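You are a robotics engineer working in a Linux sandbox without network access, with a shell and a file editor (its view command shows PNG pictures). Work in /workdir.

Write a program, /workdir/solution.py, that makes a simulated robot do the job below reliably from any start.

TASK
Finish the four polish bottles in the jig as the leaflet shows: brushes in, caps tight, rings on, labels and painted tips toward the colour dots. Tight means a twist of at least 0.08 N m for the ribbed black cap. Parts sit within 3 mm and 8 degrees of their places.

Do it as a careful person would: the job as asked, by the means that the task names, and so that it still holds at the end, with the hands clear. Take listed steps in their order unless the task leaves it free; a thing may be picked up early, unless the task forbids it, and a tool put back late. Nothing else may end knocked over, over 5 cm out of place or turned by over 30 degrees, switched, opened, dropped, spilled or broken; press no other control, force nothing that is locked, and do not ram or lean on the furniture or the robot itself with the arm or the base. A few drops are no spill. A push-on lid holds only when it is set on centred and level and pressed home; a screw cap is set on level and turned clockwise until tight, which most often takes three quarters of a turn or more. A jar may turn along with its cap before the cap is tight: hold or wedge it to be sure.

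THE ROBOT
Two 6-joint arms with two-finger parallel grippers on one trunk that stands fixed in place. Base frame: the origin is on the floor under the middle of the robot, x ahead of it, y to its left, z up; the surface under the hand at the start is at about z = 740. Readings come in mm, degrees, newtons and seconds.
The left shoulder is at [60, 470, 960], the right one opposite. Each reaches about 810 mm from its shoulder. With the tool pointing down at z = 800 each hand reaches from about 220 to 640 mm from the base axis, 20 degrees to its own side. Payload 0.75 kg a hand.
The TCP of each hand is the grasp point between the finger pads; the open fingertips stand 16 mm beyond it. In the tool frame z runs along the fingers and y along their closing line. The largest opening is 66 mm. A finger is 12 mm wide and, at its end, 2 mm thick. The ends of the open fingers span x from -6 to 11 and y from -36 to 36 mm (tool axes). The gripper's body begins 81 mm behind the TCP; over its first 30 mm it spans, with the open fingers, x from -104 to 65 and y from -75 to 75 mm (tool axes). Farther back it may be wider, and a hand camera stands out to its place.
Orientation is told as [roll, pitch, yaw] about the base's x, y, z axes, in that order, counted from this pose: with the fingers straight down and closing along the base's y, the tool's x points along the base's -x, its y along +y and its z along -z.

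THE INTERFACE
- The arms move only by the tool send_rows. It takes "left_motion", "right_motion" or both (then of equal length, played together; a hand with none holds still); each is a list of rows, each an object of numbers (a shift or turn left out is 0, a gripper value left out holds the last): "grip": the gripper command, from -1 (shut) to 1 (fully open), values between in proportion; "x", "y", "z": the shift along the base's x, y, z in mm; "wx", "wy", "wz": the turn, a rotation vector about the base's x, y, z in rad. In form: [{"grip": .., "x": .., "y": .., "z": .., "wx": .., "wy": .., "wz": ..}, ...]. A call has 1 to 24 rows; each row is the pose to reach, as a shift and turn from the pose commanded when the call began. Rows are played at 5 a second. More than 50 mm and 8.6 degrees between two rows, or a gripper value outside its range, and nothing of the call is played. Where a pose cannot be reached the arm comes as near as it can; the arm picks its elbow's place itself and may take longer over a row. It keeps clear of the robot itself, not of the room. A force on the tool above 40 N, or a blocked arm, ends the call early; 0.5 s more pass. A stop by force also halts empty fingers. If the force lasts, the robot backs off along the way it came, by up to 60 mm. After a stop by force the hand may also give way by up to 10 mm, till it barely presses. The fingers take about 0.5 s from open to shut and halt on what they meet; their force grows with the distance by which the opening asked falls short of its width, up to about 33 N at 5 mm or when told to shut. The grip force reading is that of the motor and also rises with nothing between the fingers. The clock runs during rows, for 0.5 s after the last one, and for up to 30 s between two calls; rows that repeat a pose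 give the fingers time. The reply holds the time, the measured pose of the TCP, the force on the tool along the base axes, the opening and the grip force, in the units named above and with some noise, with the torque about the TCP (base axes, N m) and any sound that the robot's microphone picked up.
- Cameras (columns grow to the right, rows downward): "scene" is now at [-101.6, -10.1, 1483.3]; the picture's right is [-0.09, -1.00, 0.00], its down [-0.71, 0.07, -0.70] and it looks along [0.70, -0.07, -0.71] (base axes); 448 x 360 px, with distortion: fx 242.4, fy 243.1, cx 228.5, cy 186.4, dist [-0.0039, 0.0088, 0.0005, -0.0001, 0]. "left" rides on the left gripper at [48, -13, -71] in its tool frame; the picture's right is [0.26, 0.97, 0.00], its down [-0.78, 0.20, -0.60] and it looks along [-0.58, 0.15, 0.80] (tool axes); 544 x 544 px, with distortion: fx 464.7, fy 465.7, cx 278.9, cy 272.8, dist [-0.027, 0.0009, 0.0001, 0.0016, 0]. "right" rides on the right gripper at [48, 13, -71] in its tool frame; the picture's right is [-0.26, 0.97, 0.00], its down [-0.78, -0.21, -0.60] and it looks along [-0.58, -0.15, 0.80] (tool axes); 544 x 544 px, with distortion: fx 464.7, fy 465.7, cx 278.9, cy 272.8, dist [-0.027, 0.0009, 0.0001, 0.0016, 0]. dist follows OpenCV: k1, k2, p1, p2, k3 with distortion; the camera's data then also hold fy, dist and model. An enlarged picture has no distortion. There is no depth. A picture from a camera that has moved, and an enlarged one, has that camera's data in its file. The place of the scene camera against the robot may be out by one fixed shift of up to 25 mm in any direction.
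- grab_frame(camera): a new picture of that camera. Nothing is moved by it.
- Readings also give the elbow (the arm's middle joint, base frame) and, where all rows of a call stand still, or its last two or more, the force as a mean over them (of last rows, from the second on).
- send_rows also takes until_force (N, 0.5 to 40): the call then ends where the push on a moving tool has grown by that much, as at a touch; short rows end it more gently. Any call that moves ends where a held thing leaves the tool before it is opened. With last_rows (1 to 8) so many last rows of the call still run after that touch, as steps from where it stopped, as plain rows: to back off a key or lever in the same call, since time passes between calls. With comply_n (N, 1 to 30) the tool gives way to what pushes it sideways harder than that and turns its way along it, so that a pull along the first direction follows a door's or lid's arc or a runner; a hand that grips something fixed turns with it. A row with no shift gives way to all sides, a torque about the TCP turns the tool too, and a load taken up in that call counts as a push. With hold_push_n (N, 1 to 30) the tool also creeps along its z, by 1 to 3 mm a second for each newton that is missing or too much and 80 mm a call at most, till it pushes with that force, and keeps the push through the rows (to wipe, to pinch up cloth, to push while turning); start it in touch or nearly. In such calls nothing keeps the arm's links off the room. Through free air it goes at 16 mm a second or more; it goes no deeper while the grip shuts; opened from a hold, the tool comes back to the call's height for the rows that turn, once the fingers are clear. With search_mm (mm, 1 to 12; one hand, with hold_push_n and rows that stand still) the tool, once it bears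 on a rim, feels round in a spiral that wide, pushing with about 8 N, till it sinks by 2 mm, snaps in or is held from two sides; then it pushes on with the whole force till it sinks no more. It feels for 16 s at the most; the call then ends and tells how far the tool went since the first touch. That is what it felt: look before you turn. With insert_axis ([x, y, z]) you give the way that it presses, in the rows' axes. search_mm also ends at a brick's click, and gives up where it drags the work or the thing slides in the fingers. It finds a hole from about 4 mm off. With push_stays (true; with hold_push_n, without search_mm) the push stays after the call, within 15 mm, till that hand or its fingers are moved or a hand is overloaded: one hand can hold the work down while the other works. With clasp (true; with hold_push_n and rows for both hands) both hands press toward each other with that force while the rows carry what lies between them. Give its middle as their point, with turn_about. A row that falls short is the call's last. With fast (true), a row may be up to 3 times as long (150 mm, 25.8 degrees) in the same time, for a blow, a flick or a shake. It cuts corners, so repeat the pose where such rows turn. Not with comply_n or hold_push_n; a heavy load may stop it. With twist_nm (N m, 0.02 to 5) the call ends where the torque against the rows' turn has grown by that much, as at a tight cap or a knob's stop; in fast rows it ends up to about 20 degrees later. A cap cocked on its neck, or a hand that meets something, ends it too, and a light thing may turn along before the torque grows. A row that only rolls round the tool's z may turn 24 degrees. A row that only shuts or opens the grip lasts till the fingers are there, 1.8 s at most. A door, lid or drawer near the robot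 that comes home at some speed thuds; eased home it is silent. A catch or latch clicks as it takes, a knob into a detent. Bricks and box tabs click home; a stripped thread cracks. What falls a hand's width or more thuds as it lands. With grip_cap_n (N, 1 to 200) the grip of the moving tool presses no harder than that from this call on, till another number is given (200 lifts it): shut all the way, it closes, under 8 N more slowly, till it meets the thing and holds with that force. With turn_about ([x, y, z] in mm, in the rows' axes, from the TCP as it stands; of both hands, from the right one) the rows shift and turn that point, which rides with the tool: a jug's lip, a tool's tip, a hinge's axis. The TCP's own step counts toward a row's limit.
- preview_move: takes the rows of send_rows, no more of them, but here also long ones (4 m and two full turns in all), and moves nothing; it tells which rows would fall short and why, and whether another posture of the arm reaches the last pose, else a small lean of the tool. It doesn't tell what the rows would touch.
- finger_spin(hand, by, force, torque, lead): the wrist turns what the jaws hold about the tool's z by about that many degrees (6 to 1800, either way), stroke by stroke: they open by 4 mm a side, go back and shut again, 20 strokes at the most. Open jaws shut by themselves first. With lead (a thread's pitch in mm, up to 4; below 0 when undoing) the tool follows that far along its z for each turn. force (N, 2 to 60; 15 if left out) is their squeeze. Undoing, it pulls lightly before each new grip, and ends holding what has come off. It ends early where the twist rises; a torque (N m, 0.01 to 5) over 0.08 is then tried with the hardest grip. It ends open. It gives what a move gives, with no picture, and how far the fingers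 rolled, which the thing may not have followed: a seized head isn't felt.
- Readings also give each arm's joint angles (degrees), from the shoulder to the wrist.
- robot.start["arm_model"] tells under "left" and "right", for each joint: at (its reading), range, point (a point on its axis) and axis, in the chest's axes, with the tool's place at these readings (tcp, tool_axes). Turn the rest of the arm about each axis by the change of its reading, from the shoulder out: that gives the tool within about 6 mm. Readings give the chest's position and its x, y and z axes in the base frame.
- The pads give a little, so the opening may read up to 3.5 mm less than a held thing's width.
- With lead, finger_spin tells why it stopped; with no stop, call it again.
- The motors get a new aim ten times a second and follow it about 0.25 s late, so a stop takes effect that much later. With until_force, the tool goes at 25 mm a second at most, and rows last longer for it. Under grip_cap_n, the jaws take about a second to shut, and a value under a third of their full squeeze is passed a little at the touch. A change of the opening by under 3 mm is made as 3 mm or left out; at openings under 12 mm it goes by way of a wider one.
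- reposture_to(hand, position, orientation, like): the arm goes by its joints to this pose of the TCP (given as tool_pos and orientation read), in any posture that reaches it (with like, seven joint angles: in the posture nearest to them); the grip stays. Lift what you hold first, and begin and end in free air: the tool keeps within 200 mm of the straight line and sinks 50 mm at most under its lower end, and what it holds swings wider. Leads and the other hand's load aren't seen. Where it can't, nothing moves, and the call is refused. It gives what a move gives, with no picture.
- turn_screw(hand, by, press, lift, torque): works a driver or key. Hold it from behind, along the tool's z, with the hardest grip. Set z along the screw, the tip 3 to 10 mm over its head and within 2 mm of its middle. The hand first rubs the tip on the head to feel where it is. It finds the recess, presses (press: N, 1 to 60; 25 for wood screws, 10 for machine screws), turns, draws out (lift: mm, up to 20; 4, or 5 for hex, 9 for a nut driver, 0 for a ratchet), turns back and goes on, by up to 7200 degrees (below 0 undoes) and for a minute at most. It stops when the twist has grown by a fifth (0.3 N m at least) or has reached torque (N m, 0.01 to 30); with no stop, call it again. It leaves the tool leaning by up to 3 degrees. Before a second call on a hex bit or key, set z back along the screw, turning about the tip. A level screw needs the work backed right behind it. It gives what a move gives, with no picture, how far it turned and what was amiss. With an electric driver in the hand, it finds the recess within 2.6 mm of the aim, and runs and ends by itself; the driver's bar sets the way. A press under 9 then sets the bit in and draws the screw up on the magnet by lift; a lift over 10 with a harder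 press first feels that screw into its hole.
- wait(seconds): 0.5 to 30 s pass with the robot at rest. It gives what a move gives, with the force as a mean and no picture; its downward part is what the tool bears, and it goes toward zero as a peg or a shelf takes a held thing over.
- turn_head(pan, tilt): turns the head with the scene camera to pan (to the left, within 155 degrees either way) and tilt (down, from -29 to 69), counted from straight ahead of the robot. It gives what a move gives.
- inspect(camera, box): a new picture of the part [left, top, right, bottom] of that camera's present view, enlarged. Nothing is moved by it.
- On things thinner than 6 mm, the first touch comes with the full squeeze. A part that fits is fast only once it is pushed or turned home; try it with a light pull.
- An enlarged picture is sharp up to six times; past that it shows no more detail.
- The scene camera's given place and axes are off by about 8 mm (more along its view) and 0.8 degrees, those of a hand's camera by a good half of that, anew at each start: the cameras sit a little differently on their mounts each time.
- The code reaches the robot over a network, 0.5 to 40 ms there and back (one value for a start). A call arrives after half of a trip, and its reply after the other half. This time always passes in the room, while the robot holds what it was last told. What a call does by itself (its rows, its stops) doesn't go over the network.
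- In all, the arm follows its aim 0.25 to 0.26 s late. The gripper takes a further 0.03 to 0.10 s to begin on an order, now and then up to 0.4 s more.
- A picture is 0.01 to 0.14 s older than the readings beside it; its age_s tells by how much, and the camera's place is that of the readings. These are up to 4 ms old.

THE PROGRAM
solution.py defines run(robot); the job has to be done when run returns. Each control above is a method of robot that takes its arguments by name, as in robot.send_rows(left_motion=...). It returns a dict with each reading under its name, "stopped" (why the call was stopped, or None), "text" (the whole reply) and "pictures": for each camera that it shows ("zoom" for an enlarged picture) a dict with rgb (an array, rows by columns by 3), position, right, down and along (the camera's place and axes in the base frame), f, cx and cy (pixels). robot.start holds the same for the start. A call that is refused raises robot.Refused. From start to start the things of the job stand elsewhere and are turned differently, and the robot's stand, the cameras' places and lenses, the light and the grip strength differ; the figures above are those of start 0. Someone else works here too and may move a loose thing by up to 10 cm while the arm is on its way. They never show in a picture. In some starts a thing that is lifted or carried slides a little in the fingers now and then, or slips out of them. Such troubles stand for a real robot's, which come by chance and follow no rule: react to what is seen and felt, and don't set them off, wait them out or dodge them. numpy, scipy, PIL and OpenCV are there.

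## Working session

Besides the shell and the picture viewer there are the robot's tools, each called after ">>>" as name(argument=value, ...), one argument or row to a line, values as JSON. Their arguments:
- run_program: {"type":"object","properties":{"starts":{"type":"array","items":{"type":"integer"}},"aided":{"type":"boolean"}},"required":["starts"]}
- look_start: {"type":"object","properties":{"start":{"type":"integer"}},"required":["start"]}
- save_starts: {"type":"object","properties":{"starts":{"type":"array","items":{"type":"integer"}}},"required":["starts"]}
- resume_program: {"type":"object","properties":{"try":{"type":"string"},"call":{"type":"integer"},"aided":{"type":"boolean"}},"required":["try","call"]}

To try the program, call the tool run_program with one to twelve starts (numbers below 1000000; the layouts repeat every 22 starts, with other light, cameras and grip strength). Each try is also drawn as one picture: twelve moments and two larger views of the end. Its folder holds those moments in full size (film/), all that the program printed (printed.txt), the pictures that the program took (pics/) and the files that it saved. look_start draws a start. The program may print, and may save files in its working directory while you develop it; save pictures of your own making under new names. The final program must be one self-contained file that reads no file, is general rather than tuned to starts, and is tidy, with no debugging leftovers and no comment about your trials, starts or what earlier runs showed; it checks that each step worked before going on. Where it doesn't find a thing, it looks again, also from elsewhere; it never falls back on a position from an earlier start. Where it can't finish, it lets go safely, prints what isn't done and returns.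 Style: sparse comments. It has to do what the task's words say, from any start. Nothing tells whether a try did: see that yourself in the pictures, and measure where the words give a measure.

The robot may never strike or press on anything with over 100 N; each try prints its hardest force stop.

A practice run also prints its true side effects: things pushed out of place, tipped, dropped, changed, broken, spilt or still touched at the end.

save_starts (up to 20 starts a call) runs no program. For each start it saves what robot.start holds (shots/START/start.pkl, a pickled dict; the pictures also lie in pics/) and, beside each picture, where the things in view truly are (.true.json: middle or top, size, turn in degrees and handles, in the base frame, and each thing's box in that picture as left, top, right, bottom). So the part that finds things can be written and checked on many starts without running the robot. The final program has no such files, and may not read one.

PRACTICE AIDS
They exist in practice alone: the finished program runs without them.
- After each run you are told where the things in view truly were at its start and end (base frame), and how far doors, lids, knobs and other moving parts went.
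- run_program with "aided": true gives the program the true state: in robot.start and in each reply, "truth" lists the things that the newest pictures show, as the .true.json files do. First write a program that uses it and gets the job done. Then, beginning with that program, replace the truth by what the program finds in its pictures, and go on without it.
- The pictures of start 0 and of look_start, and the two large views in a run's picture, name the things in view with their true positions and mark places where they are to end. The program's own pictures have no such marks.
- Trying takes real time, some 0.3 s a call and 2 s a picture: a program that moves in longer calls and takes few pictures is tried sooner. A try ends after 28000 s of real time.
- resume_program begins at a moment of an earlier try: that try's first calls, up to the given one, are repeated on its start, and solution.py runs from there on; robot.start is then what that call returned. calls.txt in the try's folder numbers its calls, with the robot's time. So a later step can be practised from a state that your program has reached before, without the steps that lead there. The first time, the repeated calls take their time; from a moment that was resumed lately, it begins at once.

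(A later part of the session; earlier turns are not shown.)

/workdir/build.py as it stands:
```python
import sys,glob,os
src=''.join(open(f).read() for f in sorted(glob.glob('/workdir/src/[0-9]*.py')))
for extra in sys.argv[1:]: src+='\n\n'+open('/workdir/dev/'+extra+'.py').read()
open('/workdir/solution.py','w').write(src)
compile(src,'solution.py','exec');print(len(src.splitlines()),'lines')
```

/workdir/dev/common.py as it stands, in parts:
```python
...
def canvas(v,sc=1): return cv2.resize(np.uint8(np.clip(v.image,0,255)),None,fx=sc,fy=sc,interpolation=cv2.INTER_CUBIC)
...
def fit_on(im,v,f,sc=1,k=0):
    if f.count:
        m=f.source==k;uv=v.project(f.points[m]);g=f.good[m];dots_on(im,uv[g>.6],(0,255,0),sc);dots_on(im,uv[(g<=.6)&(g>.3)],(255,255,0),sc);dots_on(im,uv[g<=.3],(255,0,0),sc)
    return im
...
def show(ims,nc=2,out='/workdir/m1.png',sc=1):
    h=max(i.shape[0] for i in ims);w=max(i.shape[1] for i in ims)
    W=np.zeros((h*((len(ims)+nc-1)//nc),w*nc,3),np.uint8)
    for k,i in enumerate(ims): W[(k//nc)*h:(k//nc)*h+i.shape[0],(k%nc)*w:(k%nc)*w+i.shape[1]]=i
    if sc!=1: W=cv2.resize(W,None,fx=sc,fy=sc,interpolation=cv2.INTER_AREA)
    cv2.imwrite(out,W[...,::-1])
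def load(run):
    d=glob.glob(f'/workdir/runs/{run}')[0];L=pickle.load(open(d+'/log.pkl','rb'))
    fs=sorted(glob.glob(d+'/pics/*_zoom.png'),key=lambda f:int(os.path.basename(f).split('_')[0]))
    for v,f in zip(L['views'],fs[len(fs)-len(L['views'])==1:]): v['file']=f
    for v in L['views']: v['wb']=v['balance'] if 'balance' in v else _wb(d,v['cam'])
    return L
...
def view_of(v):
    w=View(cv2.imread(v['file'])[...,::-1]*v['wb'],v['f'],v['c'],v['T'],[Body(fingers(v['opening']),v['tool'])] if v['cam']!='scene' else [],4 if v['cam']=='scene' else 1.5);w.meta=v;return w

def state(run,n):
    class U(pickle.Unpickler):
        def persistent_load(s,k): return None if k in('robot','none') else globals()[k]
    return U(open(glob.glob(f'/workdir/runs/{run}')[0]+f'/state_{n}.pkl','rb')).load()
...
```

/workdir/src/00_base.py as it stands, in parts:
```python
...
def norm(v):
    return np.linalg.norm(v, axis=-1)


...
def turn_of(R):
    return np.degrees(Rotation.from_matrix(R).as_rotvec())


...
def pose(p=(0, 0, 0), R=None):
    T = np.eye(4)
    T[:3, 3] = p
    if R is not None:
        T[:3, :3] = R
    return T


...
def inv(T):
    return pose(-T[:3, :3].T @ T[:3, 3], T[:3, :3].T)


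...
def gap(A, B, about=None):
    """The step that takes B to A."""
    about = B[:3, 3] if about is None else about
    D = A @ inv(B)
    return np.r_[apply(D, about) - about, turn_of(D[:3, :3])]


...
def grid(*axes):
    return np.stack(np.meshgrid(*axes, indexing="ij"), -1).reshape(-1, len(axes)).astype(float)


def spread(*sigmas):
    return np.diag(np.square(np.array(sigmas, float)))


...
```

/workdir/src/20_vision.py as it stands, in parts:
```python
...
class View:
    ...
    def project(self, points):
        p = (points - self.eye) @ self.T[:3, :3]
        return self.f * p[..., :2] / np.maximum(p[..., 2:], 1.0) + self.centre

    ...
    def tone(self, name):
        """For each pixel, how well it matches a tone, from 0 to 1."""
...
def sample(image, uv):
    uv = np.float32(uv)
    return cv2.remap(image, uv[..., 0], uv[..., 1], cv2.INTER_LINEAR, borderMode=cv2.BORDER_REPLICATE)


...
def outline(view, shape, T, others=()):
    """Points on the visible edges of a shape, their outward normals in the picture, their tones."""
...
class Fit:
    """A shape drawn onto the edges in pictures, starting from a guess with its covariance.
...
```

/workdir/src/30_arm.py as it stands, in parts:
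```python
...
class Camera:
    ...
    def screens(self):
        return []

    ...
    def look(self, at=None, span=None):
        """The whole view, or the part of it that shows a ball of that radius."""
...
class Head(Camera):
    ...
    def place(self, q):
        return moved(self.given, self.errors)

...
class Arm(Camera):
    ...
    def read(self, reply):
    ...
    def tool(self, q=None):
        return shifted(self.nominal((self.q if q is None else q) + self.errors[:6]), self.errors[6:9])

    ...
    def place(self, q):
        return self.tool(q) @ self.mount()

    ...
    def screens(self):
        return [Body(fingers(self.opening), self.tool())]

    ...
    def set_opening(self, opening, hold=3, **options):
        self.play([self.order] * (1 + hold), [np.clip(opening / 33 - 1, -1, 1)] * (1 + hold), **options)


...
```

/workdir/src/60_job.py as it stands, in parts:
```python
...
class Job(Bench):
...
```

View /workdir/m1.png

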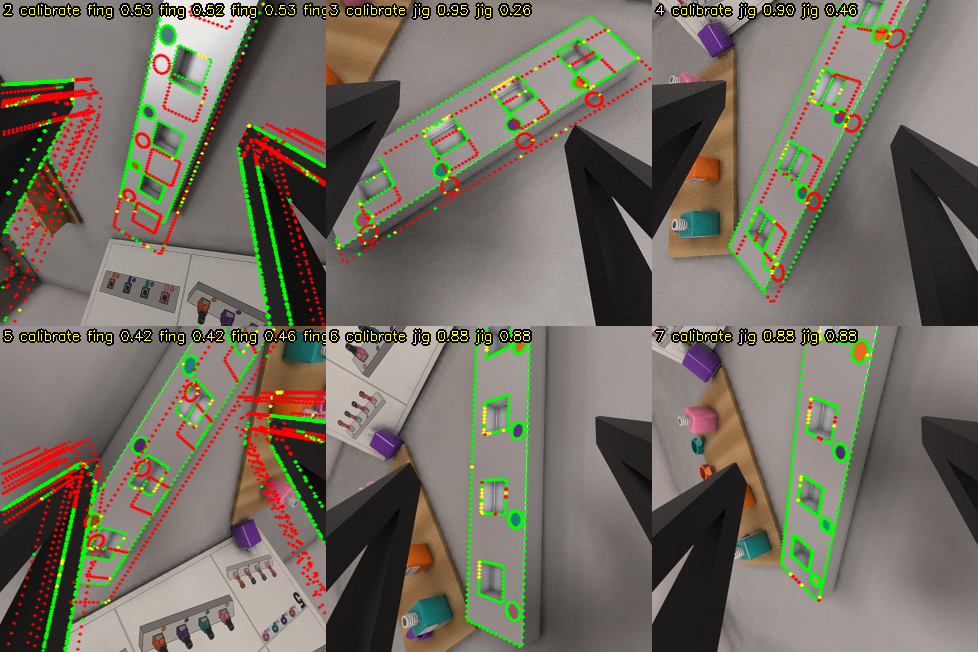

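```bash
cd /workdir && N=75 ./ln 038_start20 1300 1910 | grep -v "find_jig\|find_boards" | cut -c1-190
```

```text
[1306 2102s v296] locate tea-ring (657.7,380.1,755.1) yaw 4 tilt 0.4 views 3 oriented True [([656.0, 371.0, 753.0], 4.0, 0)]
[1306 2102s v296] plan tea-ring left final True cost 2.4 w 28.0 open 44 tilt 9/9 to (355.1,222.9,790.0) yaw -37 tilt 0.0
[1317 2120s v297] pick tea-ring (659.1,380.1,756.2) yaw 4 tilt 0.3 opening 26.5 held [4.14 0. 2.58]
[1319 2124s v298] sight_load 0.74 n74 [-5. -1.2 0.7 -0.9 2.8 0.4] SLID 
[1327 2137s v298] lower short 37.0 miss [ -1.9 1.2 -37. 0.5 0.3 -0.4] F [0.6, -1.2, 14.7]
[1332 2142s v298] rock False
[1332 2142s v298] lower short 37.1 miss [ -2.2 2.1 -37.1 0.5 0.2 -0.3] F [0.5, -0.2, 14.6]
[1337 2148s v298] rock False
[1337 2148s v298] lower short 36.8 miss [ -1.9 2. -36.8 0.5 0.3 -0.3] F [0.2, -1.2, 14.4]
[1342 2154s v298] rock False
[1342 2154s v298] lower short 37.0 miss [ -2.1 2.1 -37. 0.4 0.2 -0.3] F [1.0, -0.9, 14.3]
[1345 2157s v299] sight_load 0.78 n74 [-0. -0. -0.2 0.7 1.5 -0.2] 
[1352 2168s v299] lower short 29.4 miss [ -0.9 0.2 -29.4 0.4 -0.1 -0.3] F [-4.0, 2.9, 14.5]
[1357 2174s v299] rock False
[1357 2174s v299] lower short 30.0 miss [ -2.4 1.7 -30. 0.4 0.1 -0.5] F [-0.7, -1.2, 14.6]
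[1362 2179s v299] rock False
[1362 2179s v299] lower short 29.7 miss [ -1.8 1.3 -29.7 0.5 0. -0.6] F [0.0, -0.3, 16.1]
[1367 2185s v299] rock False
[1367 2185s v299] lower short 29.6 miss [ -1.8 1.3 -29.6 0.4 0.1 -0.6] F [-0.4, -1.8, 14.3]
[1376 2200s v301] sight_jig left FAILED
[1376 2200s v301] sight_stack FAILED
[1396 2217s v317] survey missing [('ring', 'teal', 1)]
[1396 2217s v317] TROUBLE advance ['ring', 1] the ring does not show in its place
[1405 2232s v322] TROUBLE advance ['ring', 1] the ring does not sit right
[1413 2246s v326] TROUBLE advance ['ring', 2] the ring is not where it was seen
[1420 2250s v332] survey missing []
[1424 2260s v334] locate pur-ring (567.6,316.6,755.3) yaw 175 tilt 0.3 views 2 oriented True [([565.0, 332.0, 753.0], 175.0, 0)]
[1424 2260s v334] plan pur-ring left final True cost 0.7 w 28.0 open 44 tilt 0/0 to (415.4,181.0,790.0) yaw -37 tilt 0.0
[1434 2276s v335] pick pur-ring (565.7,320.1,754.9) yaw 175 tilt 0.4 opening 26.9 held [0.24 0. 2.7 ]
[1437 2282s v336] sight_load 0.86 n101 [-0.3 -1.2 0.1 0.4 0.3 0.8] 
[1445 2293s v336] lower short 28.6 miss [ -1.7 -0. -28.6 0.2 0.3 0. ] F [-5.4, 3.8, 11.1]
[1449 2298s v336] rock True
[1456 2304s v336] lower short 0.4 miss [-1.8 -0.7 -0.4 -0.1 0.5 -0.2] F [-0.8, 1.2, 10.9]
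[1462 2312s v337] confirm OK pur-ring 2 [([405.0, 174.0, 790.0], -33.0, 0)] jig [([381.0, 201.0, 752.0], -37.0, 0)]
[1466 2321s v339] locate ora-ring (623.2,387.6,754.3) yaw -6 tilt 0.1 views 2 oriented True [([619.0, 378.0, 753.0], -6.0, 0)]
[1466 2321s v339] plan ora-ring left final True cost 1.1 w 28.0 open 44 tilt 0/0 to (474.2,137.6,790.0) yaw -37 tilt 0.0
[1479 2350s v340] pick ora-ring (622.0,387.1,755.6) yaw -6 tilt 0.2 opening 26.9 held [-0.82 0. 2.54]
[1481 2353s v341] sight_load 0.71 n99 [-0.7 -1.2 0.6 0.1 0. -1.7] 
[1489 2364s v341] lower short 28.7 miss [ -1.4 -0.8 -28.7 -0. 0.3 0.1] F [-1.8, 1.5, 12.3]
[1493 2369s v341] rock True
[1501 2376s v341] lower short 0.5 miss [-1.9 -0.6 -0.5 0.1 0.2 -0.1] F [-3.7, 3.8, 12.5]
[1507 2385s v342] confirm OK ora-ring 3 [([464.0, 131.0, 790.0], -37.0, 0)] jig [([381.0, 201.0, 752.0], -37.0, 0)]
[1507 2385s v342] plan tea-ring left final True cost 0.6 w 28.0 open 44 tilt 3/0 to (356.8,222.3,790.0) yaw -37 tilt 0.0
[1516 2400s v343] pick tea-ring (354.6,223.2,788.5) yaw -25 tilt 4.3 opening 27.2 held [ 0.64 0. -0.18]
[1517 2402s v343] stopped: stopped in row 6 (left hand): the held thing left the tool; the commanded pose is now the measured one
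[1517 2402s v343] TROUBLE advance ['ring', 1] the ring has slipped out
[1524 2407s v349] survey missing []
[1530 2421s v351] TROUBLE advance ['ring', 1] the ring is not where it was seen
[1548 2435s v366] survey missing [('ring', 'teal', 1)]
[1552 2441s v368] search missing []
[1556 2451s v370] TROUBLE advance ['ring', 1] the ring is not where it was seen
[1573 2461s v385] survey missing [('ring', 'teal', 1)]
[1597 2503s v396] search missing []
[1602 2515s v398] TROUBLE advance ['ring', 1] the ring is not where it was seen
[1621 2532s v413] survey missing [('ring', 'teal', 1)]
[1660 2603s v432] search missing []
[1665 2614s v434] TROUBLE advance ['ring', 1] the ring is not where it was seen
[1682 2624s v449] survey missing [('ring', 'teal', 1)]
[1742 2730s v478] search missing [('ring', 'teal', 1)]
```

```bash
cd /workdir && cat dev/common.py; cat > /tmp/c.py <<'E'
exec(open('/workdir/dev/common.py').read())
for n in (29,93):
    B=state('038_start20',n)
    for c in B.calibration.cameras: print(c.name,np.round(c.errors,1))
    for camera,q,seen,cov,index in B.calibration.sightings:
        s=camera.place(q)@seen
        m=gap(camera.tool(q),s) if index is None else gap(B.calibration.places[index],s)
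        print(camera.name,index,None if q is None else np.round(q),np.round(m,1),np.round(np.sqrt(np.diag(cov)),2))
E
python3 /tmp/c.py
```

```text
import sys,glob,pickle,json,os,time
sys.path.insert(0,'/workdir/dev')
def source(upto=89):
    return ''.join(open(f).read() for f in sorted(glob.glob('/workdir/src/[0-9]*.py')) if int(os.path.basename(f)[:2])<=upto)
for _f in sorted(glob.glob('/workdir/src/[0-9]*.py')):
    if int(os.path.basename(_f)[:2])<=89: exec(compile(open(_f).read(),_f,'exec'))
np.set_printoptions(precision=2,suppress=True,linewidth=200)
def canvas(v,sc=1): return cv2.resize(np.uint8(np.clip(v.image,0,255)),None,fx=sc,fy=sc,interpolation=cv2.INTER_CUBIC)
def dots_on(im,uv,col=(255,0,0),sc=1,r=1.0):
    for p in uv:
        if np.all(np.abs(p)<5000): cv2.circle(im,(int(((p[0]+.5)*sc-.5)*16),int(((p[1]+.5)*sc-.5)*16)),int(16*r),col,-1,cv2.LINE_AA,4)
    return im
def fit_on(im,v,f,sc=1,k=0):
    if f.count:
        m=f.source==k;uv=v.project(f.points[m]);g=f.good[m];dots_on(im,uv[g>.6],(0,255,0),sc);dots_on(im,uv[(g<=.6)&(g>.3)],(255,255,0),sc);dots_on(im,uv[g<=.3],(255,0,0),sc)
    return im
def text_on(im,t,y=14): cv2.putText(im,t,(3,y),0,.45,(0,0,0),3);cv2.putText(im,t,(3,y),0,.45,(255,255,0),1);return im
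def show(ims,nc=2,out='/workdir/m1.png',sc=1):
    h=max(i.shape[0] for i in ims);w=max(i.shape[1] for i in ims)
    W=np.zeros((h*((len(ims)+nc-1)//nc),w*nc,3),np.uint8)
    for k,i in enumerate(ims): W[(k//nc)*h:(k//nc)*h+i.shape[0],(k%nc)*w:(k%nc)*w+i.shape[1]]=i
    if sc!=1: W=cv2.resize(W,None,fx=sc,fy=sc,interpolation=cv2.INTER_AREA)
    cv2.imwrite(out,W[...,::-1])
def load(run):
    d=glob.glob(f'/workdir/runs/{run}')[0];L=pickle.load(open(d+'/log.pkl','rb'))
    fs=sorted(glob.glob(d+'/pics/*_zoom.png'),key=lambda f:int(os.path.basename(f).split('_')[0]))
    for v,f in zip(L['views'],fs[len(fs)-len(L['views'])==1:]): v['file']=f
    for v in L['views']: v['wb']=v['balance'] if 'balance' in v else _wb(d,v['cam'])
    return L
import functools
@functools.cache
def _wb(d,cam): return white_balance(cv2.imread(f'{d}/pics/000_{cam}.png')[...,::-1])
def view_of(v):
    w=View(cv2.imread(v['file'])[...,::-1]*v['wb'],v['f'],v['c'],v['T'],[Body(fingers(v['opening']),v['tool'])] if v['cam']!='scene' else [],4 if v['cam']=='scene' else 1.5);w.meta=v;return w

def state(run,n):
    class U(pickle.Unpickler):
        def persistent_load(s,k): return None if k in('robot','none') else globals()[k]
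    return U(open(glob.glob(f'/workdir/runs/{run}')[0]+f'/state_{n}.pkl','rb')).load()
def replay(L,i,sc=1):
    """The picture with the edge points of all the fits that were made first on it."""
    v=L['views'][i];w=view_of(v);im=canvas(w,sc);t=[]
    for name,uv,g,score in v.get('fits',[]):
        dots_on(im,uv[g>.6],(0,255,0),sc);dots_on(im,uv[(g<=.6)&(g>.3)],(255,255,0),sc);dots_on(im,uv[g<=.3],(255,0,0),sc);t.append(f'{name[:4]} {score:.2f}')
    return text_on(im,f"{i} {v['tag']} "+' '.join(t))
def relocate(B,L,part,ids):
    """Runs locate on logged pictures."""
    it=iter(ids)
    def watch(*a,**k):
        try: return view_of(L['views'][next(it)])
        except StopIteration: return view_of(L['views'][ids[-1]])
    B.watch=watch
    d=detect
    def det(*a,**k):
        f=d(*a,**k); print('   detect',f and round(f.score,2),f and np.round(f.scores,2)); return f
    globals()['detect']=det
    try: B.locate(part)
    except Trouble as t: print(t)
    finally: globals()['detect']=d
    print(part.colour,part.kind,part.at,'tilt %.0f'%angle(part.T[:3,2],Z),part.oriented)
def refix(B):
    B.fixtures=[STAND]; B.find_board=lambda s,side:B.boards[side<0]; B.head.look=lambda *a:None
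    g=globals(); r=g['racked_brushes']; keep=list(B.parts); g['racked_brushes']=lambda *a:[]
    B.find_boards(); g['racked_brushes']=r; B.parts=keep
def told(B,m,part): return f'{m.arm.name} final {m.final} cost {m.cost:.1f} w {m.width} open {m.opening:.0f} tilt {angle((part.T@m.reach)[:3,2],-Z):.0f}/{angle((m.target@m.grasp)[:3,2],-Z):.0f} q {m.arm.joints(part.T@m.reach)} {m.arm.joints(m.target@m.grasp)}'
scene [-0.8  0.9  2.4  0.8  0.9 -0.7]
left [ 1.9  1.3 -2.2 -4.2 -1.   2.5 -1.5 -1.4 13.3 -3.5 -1.   5.3  0.   0.3 -1.5]
right [-0.5  0.3 -0.8 -0.3 -1.1  1.7  1.6  1.3 -0.2  2.6 -2.4  1.2  0.1 -0.3  0.3]
scene 0 None [ 5.6  0.7 -8.6 -0.2 -0.4 -0.5] [1.27 0.22 1.39 0.16 0.25 0.15]
left None [-24.  46.  54. -24.  84.  19.] [-0.1 -0.6 -0.4  0.3 -0.2  0.4] [0.16 0.21 0.27 0.23 0.34 0.29]
left 0 [-24.  46.  54. -24.  84.  19.] [ 0.1  9.5 -1.1  0.5  1.8 -0.7] [0.16 0.2  0.33 0.22 0.15 0.11]
left 0 [-64.  48.  66.  66.  71.  93.] [-0.6  0.3 -0.2  0.   0.3  0.2] [0.16 0.16 0.18 0.14 0.13 0.11]
left 0 [-65.  60.  45.  64.  78. 140.] [-2.5 -3.1 -1.9  0.1  0.3  0.4] [0.17 0.17 0.19 0.13 0.13 0.12]
right None [38. 62. 29. 33. 73. 13.] [-0.   0.   0.  -0.1  0.1  0. ] [0.15 0.18 0.19 0.19 0.18 0.2 ]
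right 0 [38. 62. 29. 33. 73. 13.] [-0.1 -0.3  0.   0.  -0.   0. ] [0.16 0.18 0.19 0.14 0.13 0.12]
right 0 [ 66.  53.  60. -65.  59. -42.] [-0.1  0.6  0.1  0.   0.2 -0. ] [0.17 0.17 0.17 0.13 0.12 0.12]
right 0 [  45.   41.   79.  -17.   15. -102.] [-0.2 -0.  -0.4  0.1  0.   0.1] [0.16 0.22 0.22 0.14 0.12 0.12]
scene 1 None [-4.3 -1.   5.5 -0.2 -0.3 -0.1] [2.12 0.94 1.66 0.3  0.4  0.17]
scene 2 None [-4.4  1.7  8.2  0.5 -0.2 -0. ] [1.35 0.9  1.36 0.16 0.16 0.12]
scene [-10.2   1.5  -6.    0.6   0.7  -0.2]
left [ 1.3 -0.7  0.6 -4.2 -0.5  0.6  1.8  2.5  4.4 -0.9  0.6 -1.3 -0.1  0.1 -0.8]
right [ 0.5  0.1 -0.8 -0.5 -1.1  2.1 -0.2 -2.7 -0.6  2.5 -2.4  1.  -0.  -0.2  0.2]
scene 0 None [ 2.2  0.9 -2.3 -0.  -0.2 -0.3] [1.27 0.22 1.39 0.16 0.25 0.15]
left None [-24.  46.  54. -24.  84.  19.] [-0.6 -5.5 -5.7  0.5  0.4  1. ] [0.16 0.21 0.27 0.23 0.34 0.29]
left 0 [-24.  46.  54. -24.  84.  19.] [ 1.1  4.1 -0.9 -0.1  0.5 -0.3] [0.16 0.2  0.33 0.22 0.15 0.11]
left 0 [-64.  48.  66.  66.  71.  93.] [-1.  -1.3 -1.1  0.1 -0.   0.6] [0.16 0.16 0.18 0.14 0.13 0.11]
left 0 [-65.  60.  45.  64.  78. 140.] [-2.8 -1.8 -2.3  0.1  0.   0.6] [0.17 0.17 0.19 0.13 0.13 0.12]
right None [38. 62. 29. 33. 73. 13.] [ 0.  -0.1 -0.1 -0.2 -0.  -0.1] [0.15 0.18 0.19 0.19 0.18 0.2 ]
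right 0 [38. 62. 29. 33. 73. 13.] [-0.  -0.6 -0.9 -0.  -0.1 -0. ] [0.16 0.18 0.19 0.14 0.13 0.12]
right 0 [ 66.  53.  60. -65.  59. -42.] [-0.3 -0.1 -1.8 -0.2  0.4 -0. ] [0.17 0.17 0.17 0.13 0.12 0.12]
right 0 [  45.   41.   79.  -17.   15. -102.] [-0.4 -0.5 -1.6 -0.   0.1  0.1] [0.16 0.22 0.22 0.14 0.12 0.12]
scene 1 None [-7.6 -2.  12.4  0.  -0.1  0.1] [2.12 0.94 1.66 0.3  0.4  0.17]
scene 2 None [-6.9  2.7 13.1  0.7  0.  -0.1] [1.35 0.9  1.36 0.16 0.16 0.12]
scene 3 None [-0.5 -0.2  0.8  0.1  0.2  0.1] [0.62 0.29 0.94 0.19 0.25 0.15]
scene 4 None [-0.1 -0.  -0.   0.   0.1  0. ] [0.62 0.29 0.94 0.19 0.24 0.15]
scene 5 None [ 0.   0.  -0.3 -0.   0.  -0. ] [0.64 0.3  0.97 0.19 0.25 0.16]
scene 6 None [ 0.1  0.  -0.4 -0.   0.  -0. ] [0.64 0.3  0.97 0.19 0.25 0.16]
scene 7 None [ 0.1  0.1 -0.4 -0.   0.  -0. ] [0.65 0.3  0.98 0.19 0.25 0.16]
scene 8 None [ 0.1  0.  -0.4 -0.   0.  -0. ] [0.64 0.29 0.96 0.19 0.25 0.15]
scene 9 None [-0.2 -0.5 -0.4 -0.   0.  -0. ] [0.63 0.29 0.96 0.19 0.25 0.15]
left 9 [-23.  -1. 142. -56.  37.  25.] [-0.7 -0.3  0.1  0.1 -0.3 -0.2] [0.16 0.16 0.18 0.18 0.16 0.1 ]
left 9 [-63.   2. 134.  39.  39. -50.] [-0.1  0.7  0.5  0.2 -0.2  0.1] [0.22 0.17 0.21 0.14 0.15 0.1 ]
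left 9 [ -19.   61.   39.  -36.  107. -121.] [ 3.7  1.4  1.4  0.1  0.1 -0.3] [0.26 0.16 0.28 0.14 0.16 0.11]
right 9 [63. 40. 78. 40. 22. 49.] [-0.2  0.4  0.8 -0.1  0.   0.1] [0.2  0.19 0.23 0.13 0.14 0.12]
right 9 [ 79.  58.  42. -40.  48. 156.] [-0.   0.3  0.9  0.   0.2  0.1] [0.17 0.15 0.19 0.14 0.14 0.1 ]
right 9 [ 79.  58.  42. -39.  48. 156.] [ 0.1 -0.2  1.   0.   0.1  0. ] [0.17 0.15 0.19 0.13 0.13 0.1 ]
```

```bash
cd /workdir && cat > /tmp/c.py <<'E'
exec(open('/workdir/dev/common.py').read())
L=load('038_start20');ims=[]
for i in (2,3,4):
    v=view_of(L['views'][i]);tool=v.meta['tool'];sh=v.screens[0].shape;v.screens=[]
    fs=[Fit([v],sh,tool,spread(6,6,6,.5,.5,.5),(),3.5,tool@pose(d)) for d in grid(*[(-6,0,6)]*3)]
    fs.sort(key=lambda f:-f.score)
    seen=[]
    for f in fs:
        g=(inv(v.T)@f.T)[:3,3]
        if all(norm(g-s)>1 for s in seen): seen.append(g);print(i,'%.3f'%f.score,f.count,g)
        if len(seen)>3: break
    ims.append(fit_on(canvas(v),v,fs[0]))
show(ims[:2],2)
E
python3 /tmp/c.py
```

```text
2 0.899 70 [ 0.93 -0.93 79.9 ]
2 0.897 78 [-5.68 -3.64 83.94]
2 0.676 68 [-0.14  0.11 79.13]
2 0.527 84 [-3.61  0.56 86.29]
3 0.981 102 [-2.99 -5.92 92.73]
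3 0.695 71 [ 0.97 -0.95 79.99]
3 0.661 73 [-5.27 -4.45 81.  ]
3 0.646 75 [-4.99 -4.65 82.4 ]
4 0.901 78 [-5.69 -3.67 83.97]
4 0.694 71 [ 0.9  -0.97 80.  ]
4 0.675 84 [-4.29 -5.26 85.64]
4 0.663 73 [-4.62 -1.6  81.91]
```

View /workdir/m1.png

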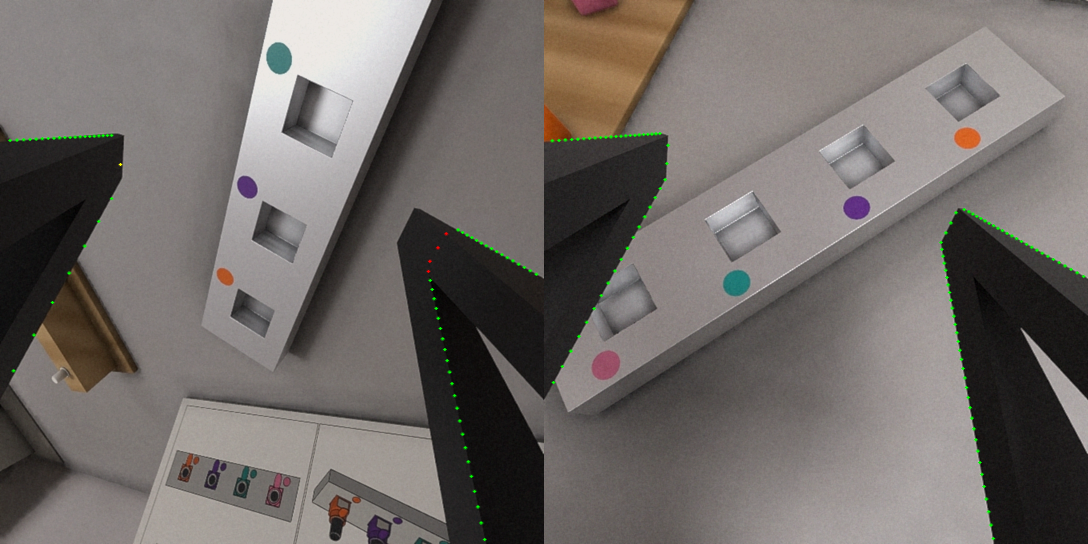

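```bash
cd /workdir && ls runs | tr '\n' ' '; cat > /tmp/c.py <<'E'
exec(open('/workdir/dev/common.py').read())
for d in sorted(glob.glob('/workdir/runs/03[3-8]_*')):
  try: L=load(os.path.basename(d))
  except Exception as e: continue
  for cam in ('left','right'):
    ids=[i for i,v in enumerate(L['views'][:12]) if v['cam']==cam and v['tag']=='calibrate' and 'file' in v][:3]
    if not ids: continue
    v0=L['views'][ids[0]];rel=inv(v0['T'])@v0['tool'];out=[]
    for i in ids:
        v=view_of(L['views'][i]);tool=v.T@rel;sh=v.screens[0].shape;v.screens=[]
        t=time.time()
        fs=[Fit([v],sh,tool,spread(6,6,6,.5,.5,.5),(),3.5,tool@pose(d)) for d in grid(*[(-9,-3,3,9)]*3)]
        fs.sort(key=lambda f:-f.score)
        g=lambda f:(inv(tool)@f.T)[:3,3]
        o=next((f for f in fs if norm(g(f)-g(fs[0]))>2),fs[-1])
        out.append('%.2f/%.2f %s'%(fs[0].score,o.score,np.round(g(fs[0]),1)))
    print(os.path.basename(d),cam[0],' | '.join(out),'%.1fs'%(time.time()-t))
E
python3 /tmp/c.py
```

```text
002_start1 004_start0 005_start0 005_start1 005_start2 005_start3 006_start0 007_start12 007_start14 007_start19 007_start3 008_start0 009_start15 009_start3 010_start13 010_start20 010_start4 010_start6 011_start21 012_start21 013_start21 014_start21 015_start21 016_start20 017_start1 017_start13 018_start1 018_start13 019_start1 020_start1 021_start1 022_start1 023_start1 024_start1 025_start1 025_start13 026_start1 027_start1 028_start1 029_start1 030_start1 031_start1 032_start1 032_start13 033_start1 033_start13 033_start18 033_start3 034_start13 035_start0 035_start18 035_start2 035_start4 036_start13 036_start18 036_start5 036_start6 036_start7 036_start8 037_start10 037_start11 037_start12 037_start14 037_start15 037_start9 038_start10 038_start16 038_start17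 038_start19 038_start20 038_start21 033_start1 l 0.97/0.80 [ 2.3 -5.9 -2.3] | 0.97/0.83 [ 2.3 -5.9 -2.3] | 0.97/0.50 [ 2.3 -5.9 -2.4] 0.4s
033_start1 r 0.97/0.91 [-2.9  2.8  1.4] | 0.97/0.89 [-2.9  2.8  1.4] | 0.97/0.90 [-2.9  2.8  1.4] 0.4s
033_start13 l 0.95/0.51 [  3.3  -1.8 -10.1] | 0.97/0.53 [  3.3  -1.7 -10. ] | 0.92/0.83 [  3.3  -1.7 -10.1] 0.4s
033_start13 r 0.98/0.89 [-2.1 -0.6 -0.7] | 0.98/0.66 [-2.1 -0.6 -0.7] | 0.98/0.90 [-2.1 -0.6 -0.7] 0.4s
033_start18 l 0.98/0.91 [-3.7  0.9  0.3] | 0.96/0.90 [-3.7  0.9  0.3] | 0.98/0.87 [-3.7  0.9  0.2] 0.4s
033_start18 r 0.95/0.76 [-1.1 -3.7  1. ] | 0.94/0.87 [-1.1 -3.7  1. ] | 0.98/0.91 [-1.1 -3.7  1. ] 0.4s
033_start3 l 0.97/0.90 [ 1.9 -1.9  2.8] | 0.98/0.90 [ 1.9 -1.9  2.8] | 0.98/0.83 [ 1.9 -1.9  2.8] 0.4s
033_start3 r 0.97/0.90 [-0.1 -2.7 -1.2] | 0.97/0.90 [-0.1 -2.7 -1.2] | 0.98/0.69 [-0.1 -2.7 -1.2] 0.4s
035_start0 l 0.98/0.91 [-0.8  1.3  3.5] | 0.89/0.87 [-0.8  1.3  3.5] | 0.94/0.91 [-0.8  1.3  3.5] 0.4s
035_start0 r 0.97/0.88 [-5.5  3.   8.4] | 0.98/0.69 [-5.5  3.   8.3] | 0.98/0.91 [-5.5  3.1  8.3] 0.4s
035_start18 l 0.97/0.89 [-3.7  0.9  0.3] | 0.94/0.81 [-3.7  0.9  0.2] | 0.98/0.90 [-3.7  0.9  0.2] 0.4s
035_start18 r 0.93/0.66 [-1.1 -3.7  1. ] | 0.97/0.91 [-1.1 -3.7  1. ] | 0.94/0.87 [-1.1 -3.7  1. ] 0.4s
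035_start2 l 0.98/0.91 [-3.8  2.2  7.5] | 0.94/0.89 [-3.8  2.2  7.5] | 0.97/0.91 [-3.8  2.2  7.5] 0.4s
035_start2 r 0.97/0.89 [-5.1  1.1  2.5] | 0.98/0.91 [-5.1  1.1  2.5] | 0.96/0.86 [-5.1  1.1  2.5] 0.4s
035_start4 l 0.95/0.88 [-2.5 -0.5  2.3] | 0.95/0.57 [-2.5 -0.5  2.3] | 0.92/0.83 [-2.5 -0.5  2.3] 0.5s
035_start4 r 0.97/0.88 [-4.9  1.6 -0.5] | 0.97/0.89 [-4.9  1.6 -0.5] | 0.96/0.88 [-4.9  1.6 -0.5] 0.5s
036_start13 l 0.96/0.52 [  3.3  -1.8 -10.1] | 0.95/0.75 [  3.4  -1.7 -10.1] | 0.93/0.85 [  3.3  -1.7 -10. ] 0.5s
036_start13 r 0.96/0.89 [-2.1 -0.6 -0.7] | 0.97/0.65 [-2.1 -0.6 -0.7] | 0.97/0.87 [-2.1 -0.6 -0.7] 0.5s
036_start18 l 0.97/0.90 [-3.7  0.9  0.3] | 0.95/0.80 [-3.7  0.9  0.3] | 0.98/0.90 [-3.7  0.9  0.3] 0.5s
036_start18 r 0.93/0.75 [-1.1 -3.7  1. ] | 0.94/0.88 [-1.1 -3.7  1. ] | 0.95/0.88 [-1.1 -3.7  1. ] 0.5s
036_start5 l 0.95/0.68 [ 3.4 -0.2 -0.8] | 0.94/0.88 [ 3.4 -0.2 -0.8] | 0.96/0.86 [ 3.4 -0.2 -0.8] 0.5s
036_start5 r 0.98/0.91 [-0.5 -5.4  5.7] | 0.98/0.91 [-0.5 -5.4  5.7] | 0.97/0.89 [-0.5 -5.4  5.7] 0.5s
036_start6 l 0.93/0.87 [ 0.4 -1.6  0.2] | 0.97/0.70 [ 0.5 -1.6  0.2] | 0.94/0.74 [ 0.4 -1.6  0.2] 0.5s
036_start6 r 0.97/0.90 [-5.1 -3.5  2.6] | 0.96/0.90 [-5.1 -3.5  2.6] | 0.98/0.91 [-5.1 -3.5  2.6] 0.5s
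036_start7 l 0.96/0.89 [ 0.7 -2.7 -0.2] | 0.92/0.53 [ 0.7 -2.7 -0.1] | 0.86/0.61 [ 0.7 -2.7 -0.2] 0.5s
036_start7 r 0.97/0.90 [ 0.5 -1.   0.6] | 0.89/0.79 [ 0.5 -1.   0.6] | 0.98/0.91 [ 0.5 -1.   0.6] 0.5s
036_start8 l 0.98/0.91 [-5.8  5.9  7. ] | 0.98/0.87 [-5.7  5.9  7. ] | 0.95/0.92 [-5.7  5.9  6.9] 0.5s
036_start8 r 0.98/0.91 [-6.2  0.9  4.4] | 0.97/0.91 [-6.2  0.9  4.4] | 0.98/0.91 [-6.2  0.9  4.4] 0.5s
037_start10 l 0.97/0.92 [-6.   4.5  6.8] | 0.98/0.92 [-6.   4.5  6.8] | 0.94/0.92 [-6.   4.5  6.8] 0.5s
037_start10 r 0.97/0.78 [ 1.2  0.1 -7. ] | 0.97/0.54 [ 1.2  0.1 -7. ] | 0.92/0.79 [ 1.2  0.1 -7. ] 0.4s
037_start11 l 0.97/0.91 [-5.6 -1.8 10.2] | 0.98/0.83 [-5.5 -1.8 10.2] | 0.98/0.88 [-5.5 -1.8 10.2] 0.5s
037_start11 r 0.97/0.90 [-3.5 -3.7 -0.6] | 0.98/0.86 [-3.5 -3.7 -0.6] | 0.98/0.91 [-3.5 -3.7 -0.6] 0.5s
037_start12 l 0.97/0.90 [-1.3  5.3  0.3] | 0.96/0.89 [-1.3  5.3  0.3] | 0.95/0.91 [-1.3  5.3  0.3] 0.5s
037_start12 r 0.96/0.63 [ 12.1   4.  -10.1] | 0.96/0.76 [ 12.1   4.  -10.1] | 0.96/0.62 [ 12.1   4.  -10.1] 0.5s
037_start14 l 0.96/0.57 [ 2.8 -3.7 -3.1] | 0.94/0.59 [ 2.8 -3.7 -3.1] | 0.97/0.72 [ 2.8 -3.7 -3.1] 0.5s
037_start14 r 0.98/0.91 [0.  4.9 4.4] | 0.98/0.91 [0.  4.9 4.4] | 0.97/0.91 [0.  4.9 4.5] 0.5s
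037_start15 l 0.97/0.87 [-6.3  1.1  1.8] | 0.98/0.91 [-6.3  1.1  1.8] | 0.95/0.86 [-6.3  1.1  1.8] 0.5s
037_start15 r 0.98/0.86 [-1.2  5.5  0.1] | 0.98/0.79 [-1.2  5.5  0.1] | 0.96/0.65 [-1.2  5.5  0.1] 0.4s
037_start9 l 0.97/0.89 [-1.9 -2.9 -1.8] | 0.98/0.55 [-1.9 -2.9 -1.8] | 0.98/0.51 [-1.9 -3.  -1.8] 0.4s
037_start9 r 0.97/0.86 [ 8.9  4.4 -4.1] | 0.97/0.67 [ 8.9  4.4 -4.1] | 0.97/0.61 [ 8.9  4.4 -4.1] 0.4s
038_start10 l 0.98/0.92 [-6.   4.5  6.8] | 0.98/0.92 [-6.   4.5  6.8] | 0.93/0.92 [-6.   4.5  6.8] 0.4s
038_start10 r 0.97/0.66 [ 1.2  0.1 -7. ] | 0.95/0.79 [ 1.2  0.1 -7. ] | 0.96/0.79 [ 1.2  0.1 -7. ] 0.5s
038_start16 l 0.95/0.89 [-2.3 -1.2  7.1] | 0.95/0.78 [-2.3 -1.2  7.1] | 0.92/0.86 [-2.3 -1.3  7.1] 0.5s
038_start16 r 0.98/0.91 [-0.5  2.3 -0.4] | 0.95/0.87 [-0.4  2.3 -0.4] | 0.97/0.90 [-0.4  2.3 -0.4] 0.5s
038_start17 l 0.96/0.92 [ 1.8  1.1 -3.3] | 0.98/0.92 [ 1.8  1.1 -3.2] | 0.91/0.83 [ 1.8  1.1 -3.2] 0.5s
038_start17 r 0.89/0.84 [  7.8   5.9 -10.2] | 0.96/0.92 [  8.5   6.8 -12.6] | 0.91/0.65 [  7.8   5.8 -10.1] 0.4s
038_start19 l 0.96/0.63 [-1.9 -1.4 -4.8] | 0.97/0.50 [-1.9 -1.4 -4.8] | 0.97/0.87 [-1.9 -1.4 -4.8] 0.4s
038_start19 r 0.97/0.65 [ 5.7  6.2 -5.1] | 0.97/0.88 [ 5.7  6.2 -5.1] | 0.95/0.63 [ 5.7  6.2 -5.1] 0.4s
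038_start20 l 0.97/0.91 [-1.6 -2.8  7. ] | 0.98/0.85 [-1.6 -2.7  7. ] | 0.98/0.90 [-1.6 -2.8  7.1] 0.4s
038_start20 r 0.98/0.83 [-2.3  2.7 -0.8] | 0.98/0.63 [-2.3  2.7 -0.9] | 0.97/0.89 [-2.3  2.7 -0.8] 0.4s
038_start21 l 0.97/0.91 [-1.4  1.5  4.8] | 0.98/0.71 [-1.4  1.5  4.9] | 0.98/0.90 [-1.4  1.5  4.9] 0.4s
038_start21 r 0.98/0.91 [-4.   1.9  2.6] | 0.98/0.91 [-4.   1.9  2.6] | 0.97/0.90 [-4.   1.9  2.5] 0.4s
```

```bash
cd /workdir && cat > /tmp/c.py <<'E'
exec(open('/workdir/dev/common.py').read())
def spill(view,fit):
    points,normals,_=outline(view,fit.shape,fit.T)
    return sample(view.tone("black"),(view.project(points)+5*normals)[None]).mean() if len(points) else 1
ims=[]
for d in sorted(glob.glob('/workdir/runs/03[5-8]_*')):
  try: L=load(os.path.basename(d))
  except Exception as e: continue
  for cam in ('left','right'):
    ids=[i for i,v in enumerate(L['views'][:12]) if v['cam']==cam and v['tag']=='calibrate' and 'file' in v][:3]
    if not ids: continue
    v0=L['views'][ids[0]];rel=inv(v0['T'])@v0['tool'];out=[]
    for i in ids:
        v=view_of(L['views'][i]);tool=v.T@rel;sh=v.screens[0].shape;v.screens=[]
        t=time.time()
        fs=[Fit([v],sh,tool,spread(6,6,6,.5,.5,.5),(),3.5,tool@pose(d)) for d in grid(*[(-12,-6,0,6,12)]*3)]
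        for f in fs: f.spill=spill(v,f) if f.score>.5 else 1
        fs.sort(key=lambda f:-f.score+f.spill)
        g=lambda f:(inv(tool)@f.T)[:3,3]
        o=next((f for f in fs if norm(g(f)-g(fs[0]))>2),fs[-1])
        out.append('%.2f-%.2f/%.2f-%.2f %s'%(fs[0].score,fs[0].spill,o.score,o.spill,np.round(g(fs[0]),1) if i==ids[0] else '%.1f'%norm(g(fs[0])-g0)))
        if i==ids[0]: g0=g(fs[0])
        if '038_start17' in d and cam=='right': ims.append(fit_on(canvas(v),v,fs[0]))
    print(os.path.basename(d),cam[0],' | '.join(out))
show(ims,3,sc=.8)
E
python3 /tmp/c.py
```

```text
035_start0 l 0.98-0.03/0.91-0.17 [-0.8  1.3  3.5] | 0.89-0.28/0.87-0.51 0.0 | 0.94-0.13/0.91-0.19 0.0
035_start0 r 0.97-0.14/0.88-0.16 [-5.5  3.   8.4] | 0.98-0.02/0.83-0.14 0.1 | 0.98-0.23/0.91-0.39 0.1
035_start18 l 0.97-0.16/0.89-0.33 [-3.7  0.9  0.3] | 0.94-0.03/0.81-0.19 0.0 | 0.98-0.10/0.77-0.08 0.0
035_start18 r 0.93-0.04/0.54-0.20 [-1.1 -3.7  1. ] | 0.97-0.14/0.91-0.29 0.0 | 0.94-0.22/0.87-0.35 0.0
035_start2 l 0.98-0.11/0.91-0.26 [-3.8  2.2  7.5] | 0.94-0.15/0.89-0.31 0.0 | 0.97-0.20/0.91-0.39 0.0
035_start2 r 0.97-0.15/0.89-0.28 [-5.1  1.1  2.5] | 0.98-0.02/0.91-0.16 0.0 | 0.96-0.14/0.86-0.27 0.0
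035_start4 l 0.95-0.19/0.88-0.31 [-2.5 -0.5  2.3] | 0.95-0.05/0.51-0.27 0.1 | 0.92-0.14/0.84-0.29 0.1
035_start4 r 0.97-0.04/0.88-0.17 [-4.9  1.6 -0.5] | 0.97-0.04/0.89-0.15 0.0 | 0.96-0.10/0.88-0.20 0.0
036_start13 l 0.96-0.23/0.65-0.21 [  3.3  -1.8 -10.1] | 0.95-0.04/0.74-0.08 0.1 | 0.93-0.18/0.77-0.22 0.1
036_start13 r 0.96-0.11/0.89-0.20 [-2.1 -0.6 -0.7] | 0.97-0.04/0.65-0.44 0.0 | 0.97-0.06/0.68-0.17 0.0
036_start18 l 0.97-0.15/0.90-0.32 [-3.7  0.9  0.3] | 0.95-0.04/0.80-0.21 0.0 | 0.97-0.09/0.77-0.08 0.0
036_start18 r 0.93-0.05/0.66-0.43 [-1.1 -3.7  1. ] | 0.95-0.17/0.89-0.32 0.0 | 0.95-0.19/0.88-0.33 0.0
036_start5 l 0.95-0.14/0.82-0.53 [ 3.4 -0.2 -0.8] | 0.94-0.07/0.88-0.15 0.0 | 0.96-0.03/0.88-0.10 0.0
036_start5 r 0.98-0.02/0.91-0.21 [-0.5 -5.4  5.7] | 0.98-0.03/0.91-0.22 0.0 | 0.97-0.05/0.89-0.24 0.0
036_start6 l 0.93-0.16/0.89-0.20 [ 0.4 -1.6  0.2] | 0.97-0.03/0.88-0.14 0.0 | 0.94-0.22/0.89-0.28 0.0
036_start6 r 0.97-0.02/0.90-0.21 [-5.1 -3.5  2.6] | 0.96-0.10/0.90-0.24 0.0 | 0.98-0.10/0.91-0.24 0.0
036_start7 l 0.96-0.08/0.91-0.13 [ 0.7 -2.7 -0.2] | 0.92-0.28/0.83-0.33 0.0 | 0.86-0.26/0.79-0.40 0.0
036_start7 r 0.97-0.13/0.90-0.26 [ 0.5 -1.   0.6] | 0.89-0.15/0.78-0.31 0.0 | 0.98-0.04/0.92-0.15 0.0
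036_start8 l 0.98-0.08/0.91-0.33 [-5.8  5.9  7. ] | 0.98-0.06/0.87-0.25 0.0 | 0.95-0.10/0.92-0.28 0.0
036_start8 r 0.98-0.02/0.91-0.14 [-6.2  0.9  4.4] | 0.97-0.02/0.91-0.17 0.1 | 0.98-0.02/0.91-0.14 0.0
037_start10 l 0.97-0.04/0.92-0.24 [-6.   4.5  6.8] | 0.98-0.10/0.92-0.34 0.0 | 0.94-0.18/0.92-0.32 0.0
037_start10 r 0.97-0.08/0.77-0.07 [ 1.2  0.1 -7. ] | 0.97-0.06/0.75-0.05 0.0 | 0.92-0.12/0.79-0.13 0.0
037_start11 l 0.97-0.04/0.91-0.19 [-5.6 -1.8 10.2] | 0.98-0.02/0.83-0.18 0.1 | 0.98-0.14/0.88-0.30 0.0
037_start11 r 0.97-0.14/0.90-0.19 [-3.5 -3.7 -0.6] | 0.98-0.03/0.76-0.02 0.0 | 0.98-0.14/0.91-0.29 0.1
037_start12 l 0.97-0.08/0.90-0.20 [-1.3  5.3  0.3] | 0.96-0.23/0.90-0.37 0.0 | 0.95-0.16/0.91-0.23 0.0
037_start12 r 0.96-0.07/0.62-0.26 [ 12.1   4.  -10.1] | 0.96-0.01/0.76-0.03 0.0 | 0.96-0.00/0.63-0.20 0.0
037_start14 l 0.96-0.14/0.76-0.15 [ 2.8 -3.7 -3.1] | 0.94-0.07/0.58-0.23 0.0 | 0.97-0.07/0.61-0.08 0.0
037_start14 r 0.98-0.03/0.91-0.12 [0.  4.9 4.4] | 0.98-0.08/0.91-0.16 0.0 | 0.97-0.11/0.91-0.19 0.0
037_start15 l 0.97-0.14/0.87-0.31 [-6.3  1.1  1.8] | 0.98-0.12/0.91-0.21 0.0 | 0.95-0.12/0.86-0.30 0.0
037_start15 r 0.98-0.02/0.61-0.17 [-1.2  5.5  0.1] | 0.98-0.06/0.65-0.22 0.0 | 0.97-0.01/0.65-0.17 0.0
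037_start9 l 0.97-0.07/0.90-0.16 [-1.9 -2.9 -1.8] | 0.98-0.00/0.90-0.08 0.0 | 0.98-0.09/0.91-0.16 0.0
037_start9 r 0.97-0.05/0.55-0.06 [ 8.9  4.4 -4.1] | 0.97-0.02/0.81-0.03 0.0 | 0.97-0.00/0.63-0.17 0.0
038_start10 l 0.98-0.04/0.93-0.23 [-6.   4.5  6.8] | 0.98-0.10/0.92-0.34 0.0 | 0.93-0.18/0.92-0.31 0.0
038_start10 r 0.97-0.08/0.76-0.07 [ 1.2  0.1 -7. ] | 0.94-0.30/0.75-0.27 0.0 | 0.96-0.12/0.78-0.13 0.0
038_start16 l 0.95-0.21/0.89-0.24 [-2.3 -1.2  7.1] | 0.95-0.06/0.77-0.23 0.0 | 0.92-0.13/0.86-0.30 0.0
038_start16 r 0.98-0.17/0.92-0.24 [-0.5  2.3 -0.4] | 0.95-0.12/0.87-0.20 0.0 | 0.97-0.02/0.90-0.09 0.0
038_start17 l 0.96-0.06/0.92-0.10 [ 1.8  1.1 -3.3] | 0.98-0.08/0.92-0.16 0.1 | 0.90-0.24/0.66-0.25 0.1
038_start17 r 0.86-0.36/0.78-0.37 [ 7.1  4.8 -7.7] | 0.96-0.00/0.92-0.00 5.5 | 0.91-0.05/0.54-0.02 2.7
038_start19 l 0.96-0.06/0.50-1.00 [-1.9 -1.4 -4.8] | 0.97-0.10/0.50-0.66 0.0 | 0.97-0.03/0.49-1.00 0.0
038_start19 r 0.97-0.01/0.65-0.15 [ 5.7  6.2 -5.1] | 0.97-0.00/0.64-0.16 0.0 | 0.95-0.10/0.63-0.26 0.0
038_start20 l 0.97-0.07/0.90-0.19 [-1.6 -2.8  7. ] | 0.98-0.02/0.85-0.15 0.0 | 0.98-0.05/0.90-0.20 0.0
038_start20 r 0.98-0.24/0.90-0.37 [-2.3  2.7 -0.8] | 0.98-0.02/0.51-0.57 0.0 | 0.97-0.05/0.89-0.10 0.0
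038_start21 l 0.97-0.02/0.91-0.19 [-1.4  1.5  4.8] | 0.98-0.05/0.71-0.40 0.0 | 0.98-0.06/0.90-0.22 0.0
038_start21 r 0.98-0.16/0.91-0.25 [-4.   1.9  2.6] | 0.98-0.14/0.91-0.22 0.0 | 0.97-0.00/0.90-0.13 0.1
```

View /workdir/m1.png

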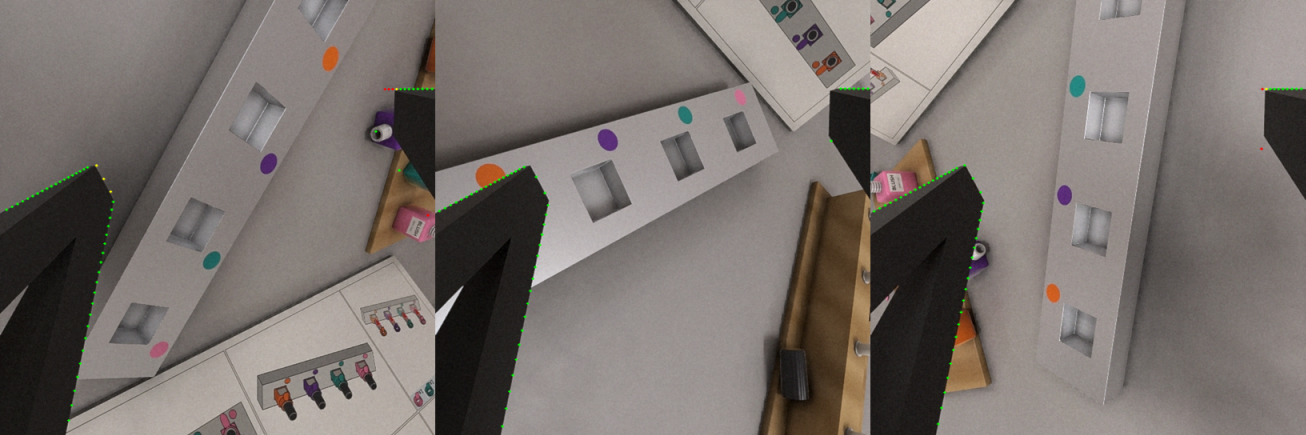

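```bash
cd /workdir && cat dev/ed.py; cat > dev/fing.py <<'E'
def run(robot):
    job = Job(robot)
    for arm in job.arms:
        for opening in (66, 52, 44, 34):
            arm.set_opening(opening, 3)
            view = arm.look(); shape = view.screens[0].shape; view.screens = []
            tool = arm.tool()
            fs = [Fit([view], shape, tool, spread(6,6,6,.5,.5,.5), (), 3.5, tool @ pose(d)) for d in grid(*[(-12,-6,0,6,12)]*3)]
            fs.sort(key=lambda f: -f.score)
            g = lambda f: np.r_[(inv(tool) @ f.T)[:3, 3], turn_of((inv(tool) @ f.T)[:3, :3])]
            o = next((f for f in fs if norm((g(f)-g(fs[0]))[:3]) > 2), fs[-1])
            print(arm.name, arm.opening, '%.2f/%.2f' % (fs[0].score, o.score), fs[0].count, np.round(g(fs[0]), 1))
E
python3 build.py fing
```

```text
def sub(f,a,b,n=1):
    f='/workdir/'+f; s=open(f).read(); assert s.count(a)==n,(f,a,s.count(a)); open(f,'w').write(s.replace(a,b))
def span(f,a,z,b):
    f='/workdir/'+f; s=open(f).read(); i=s.index(a); j=s.index(z,i+1) if z else len(s); open(f,'w').write(s[:i]+b+s[j:])
FIND,ARM,SPACE,GRASPS,BENCH,JOB=['src/%s.py'%n for n in ('25_find','30_arm','40_space','45_grasps','50_bench','60_job')]
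2349 lines
```

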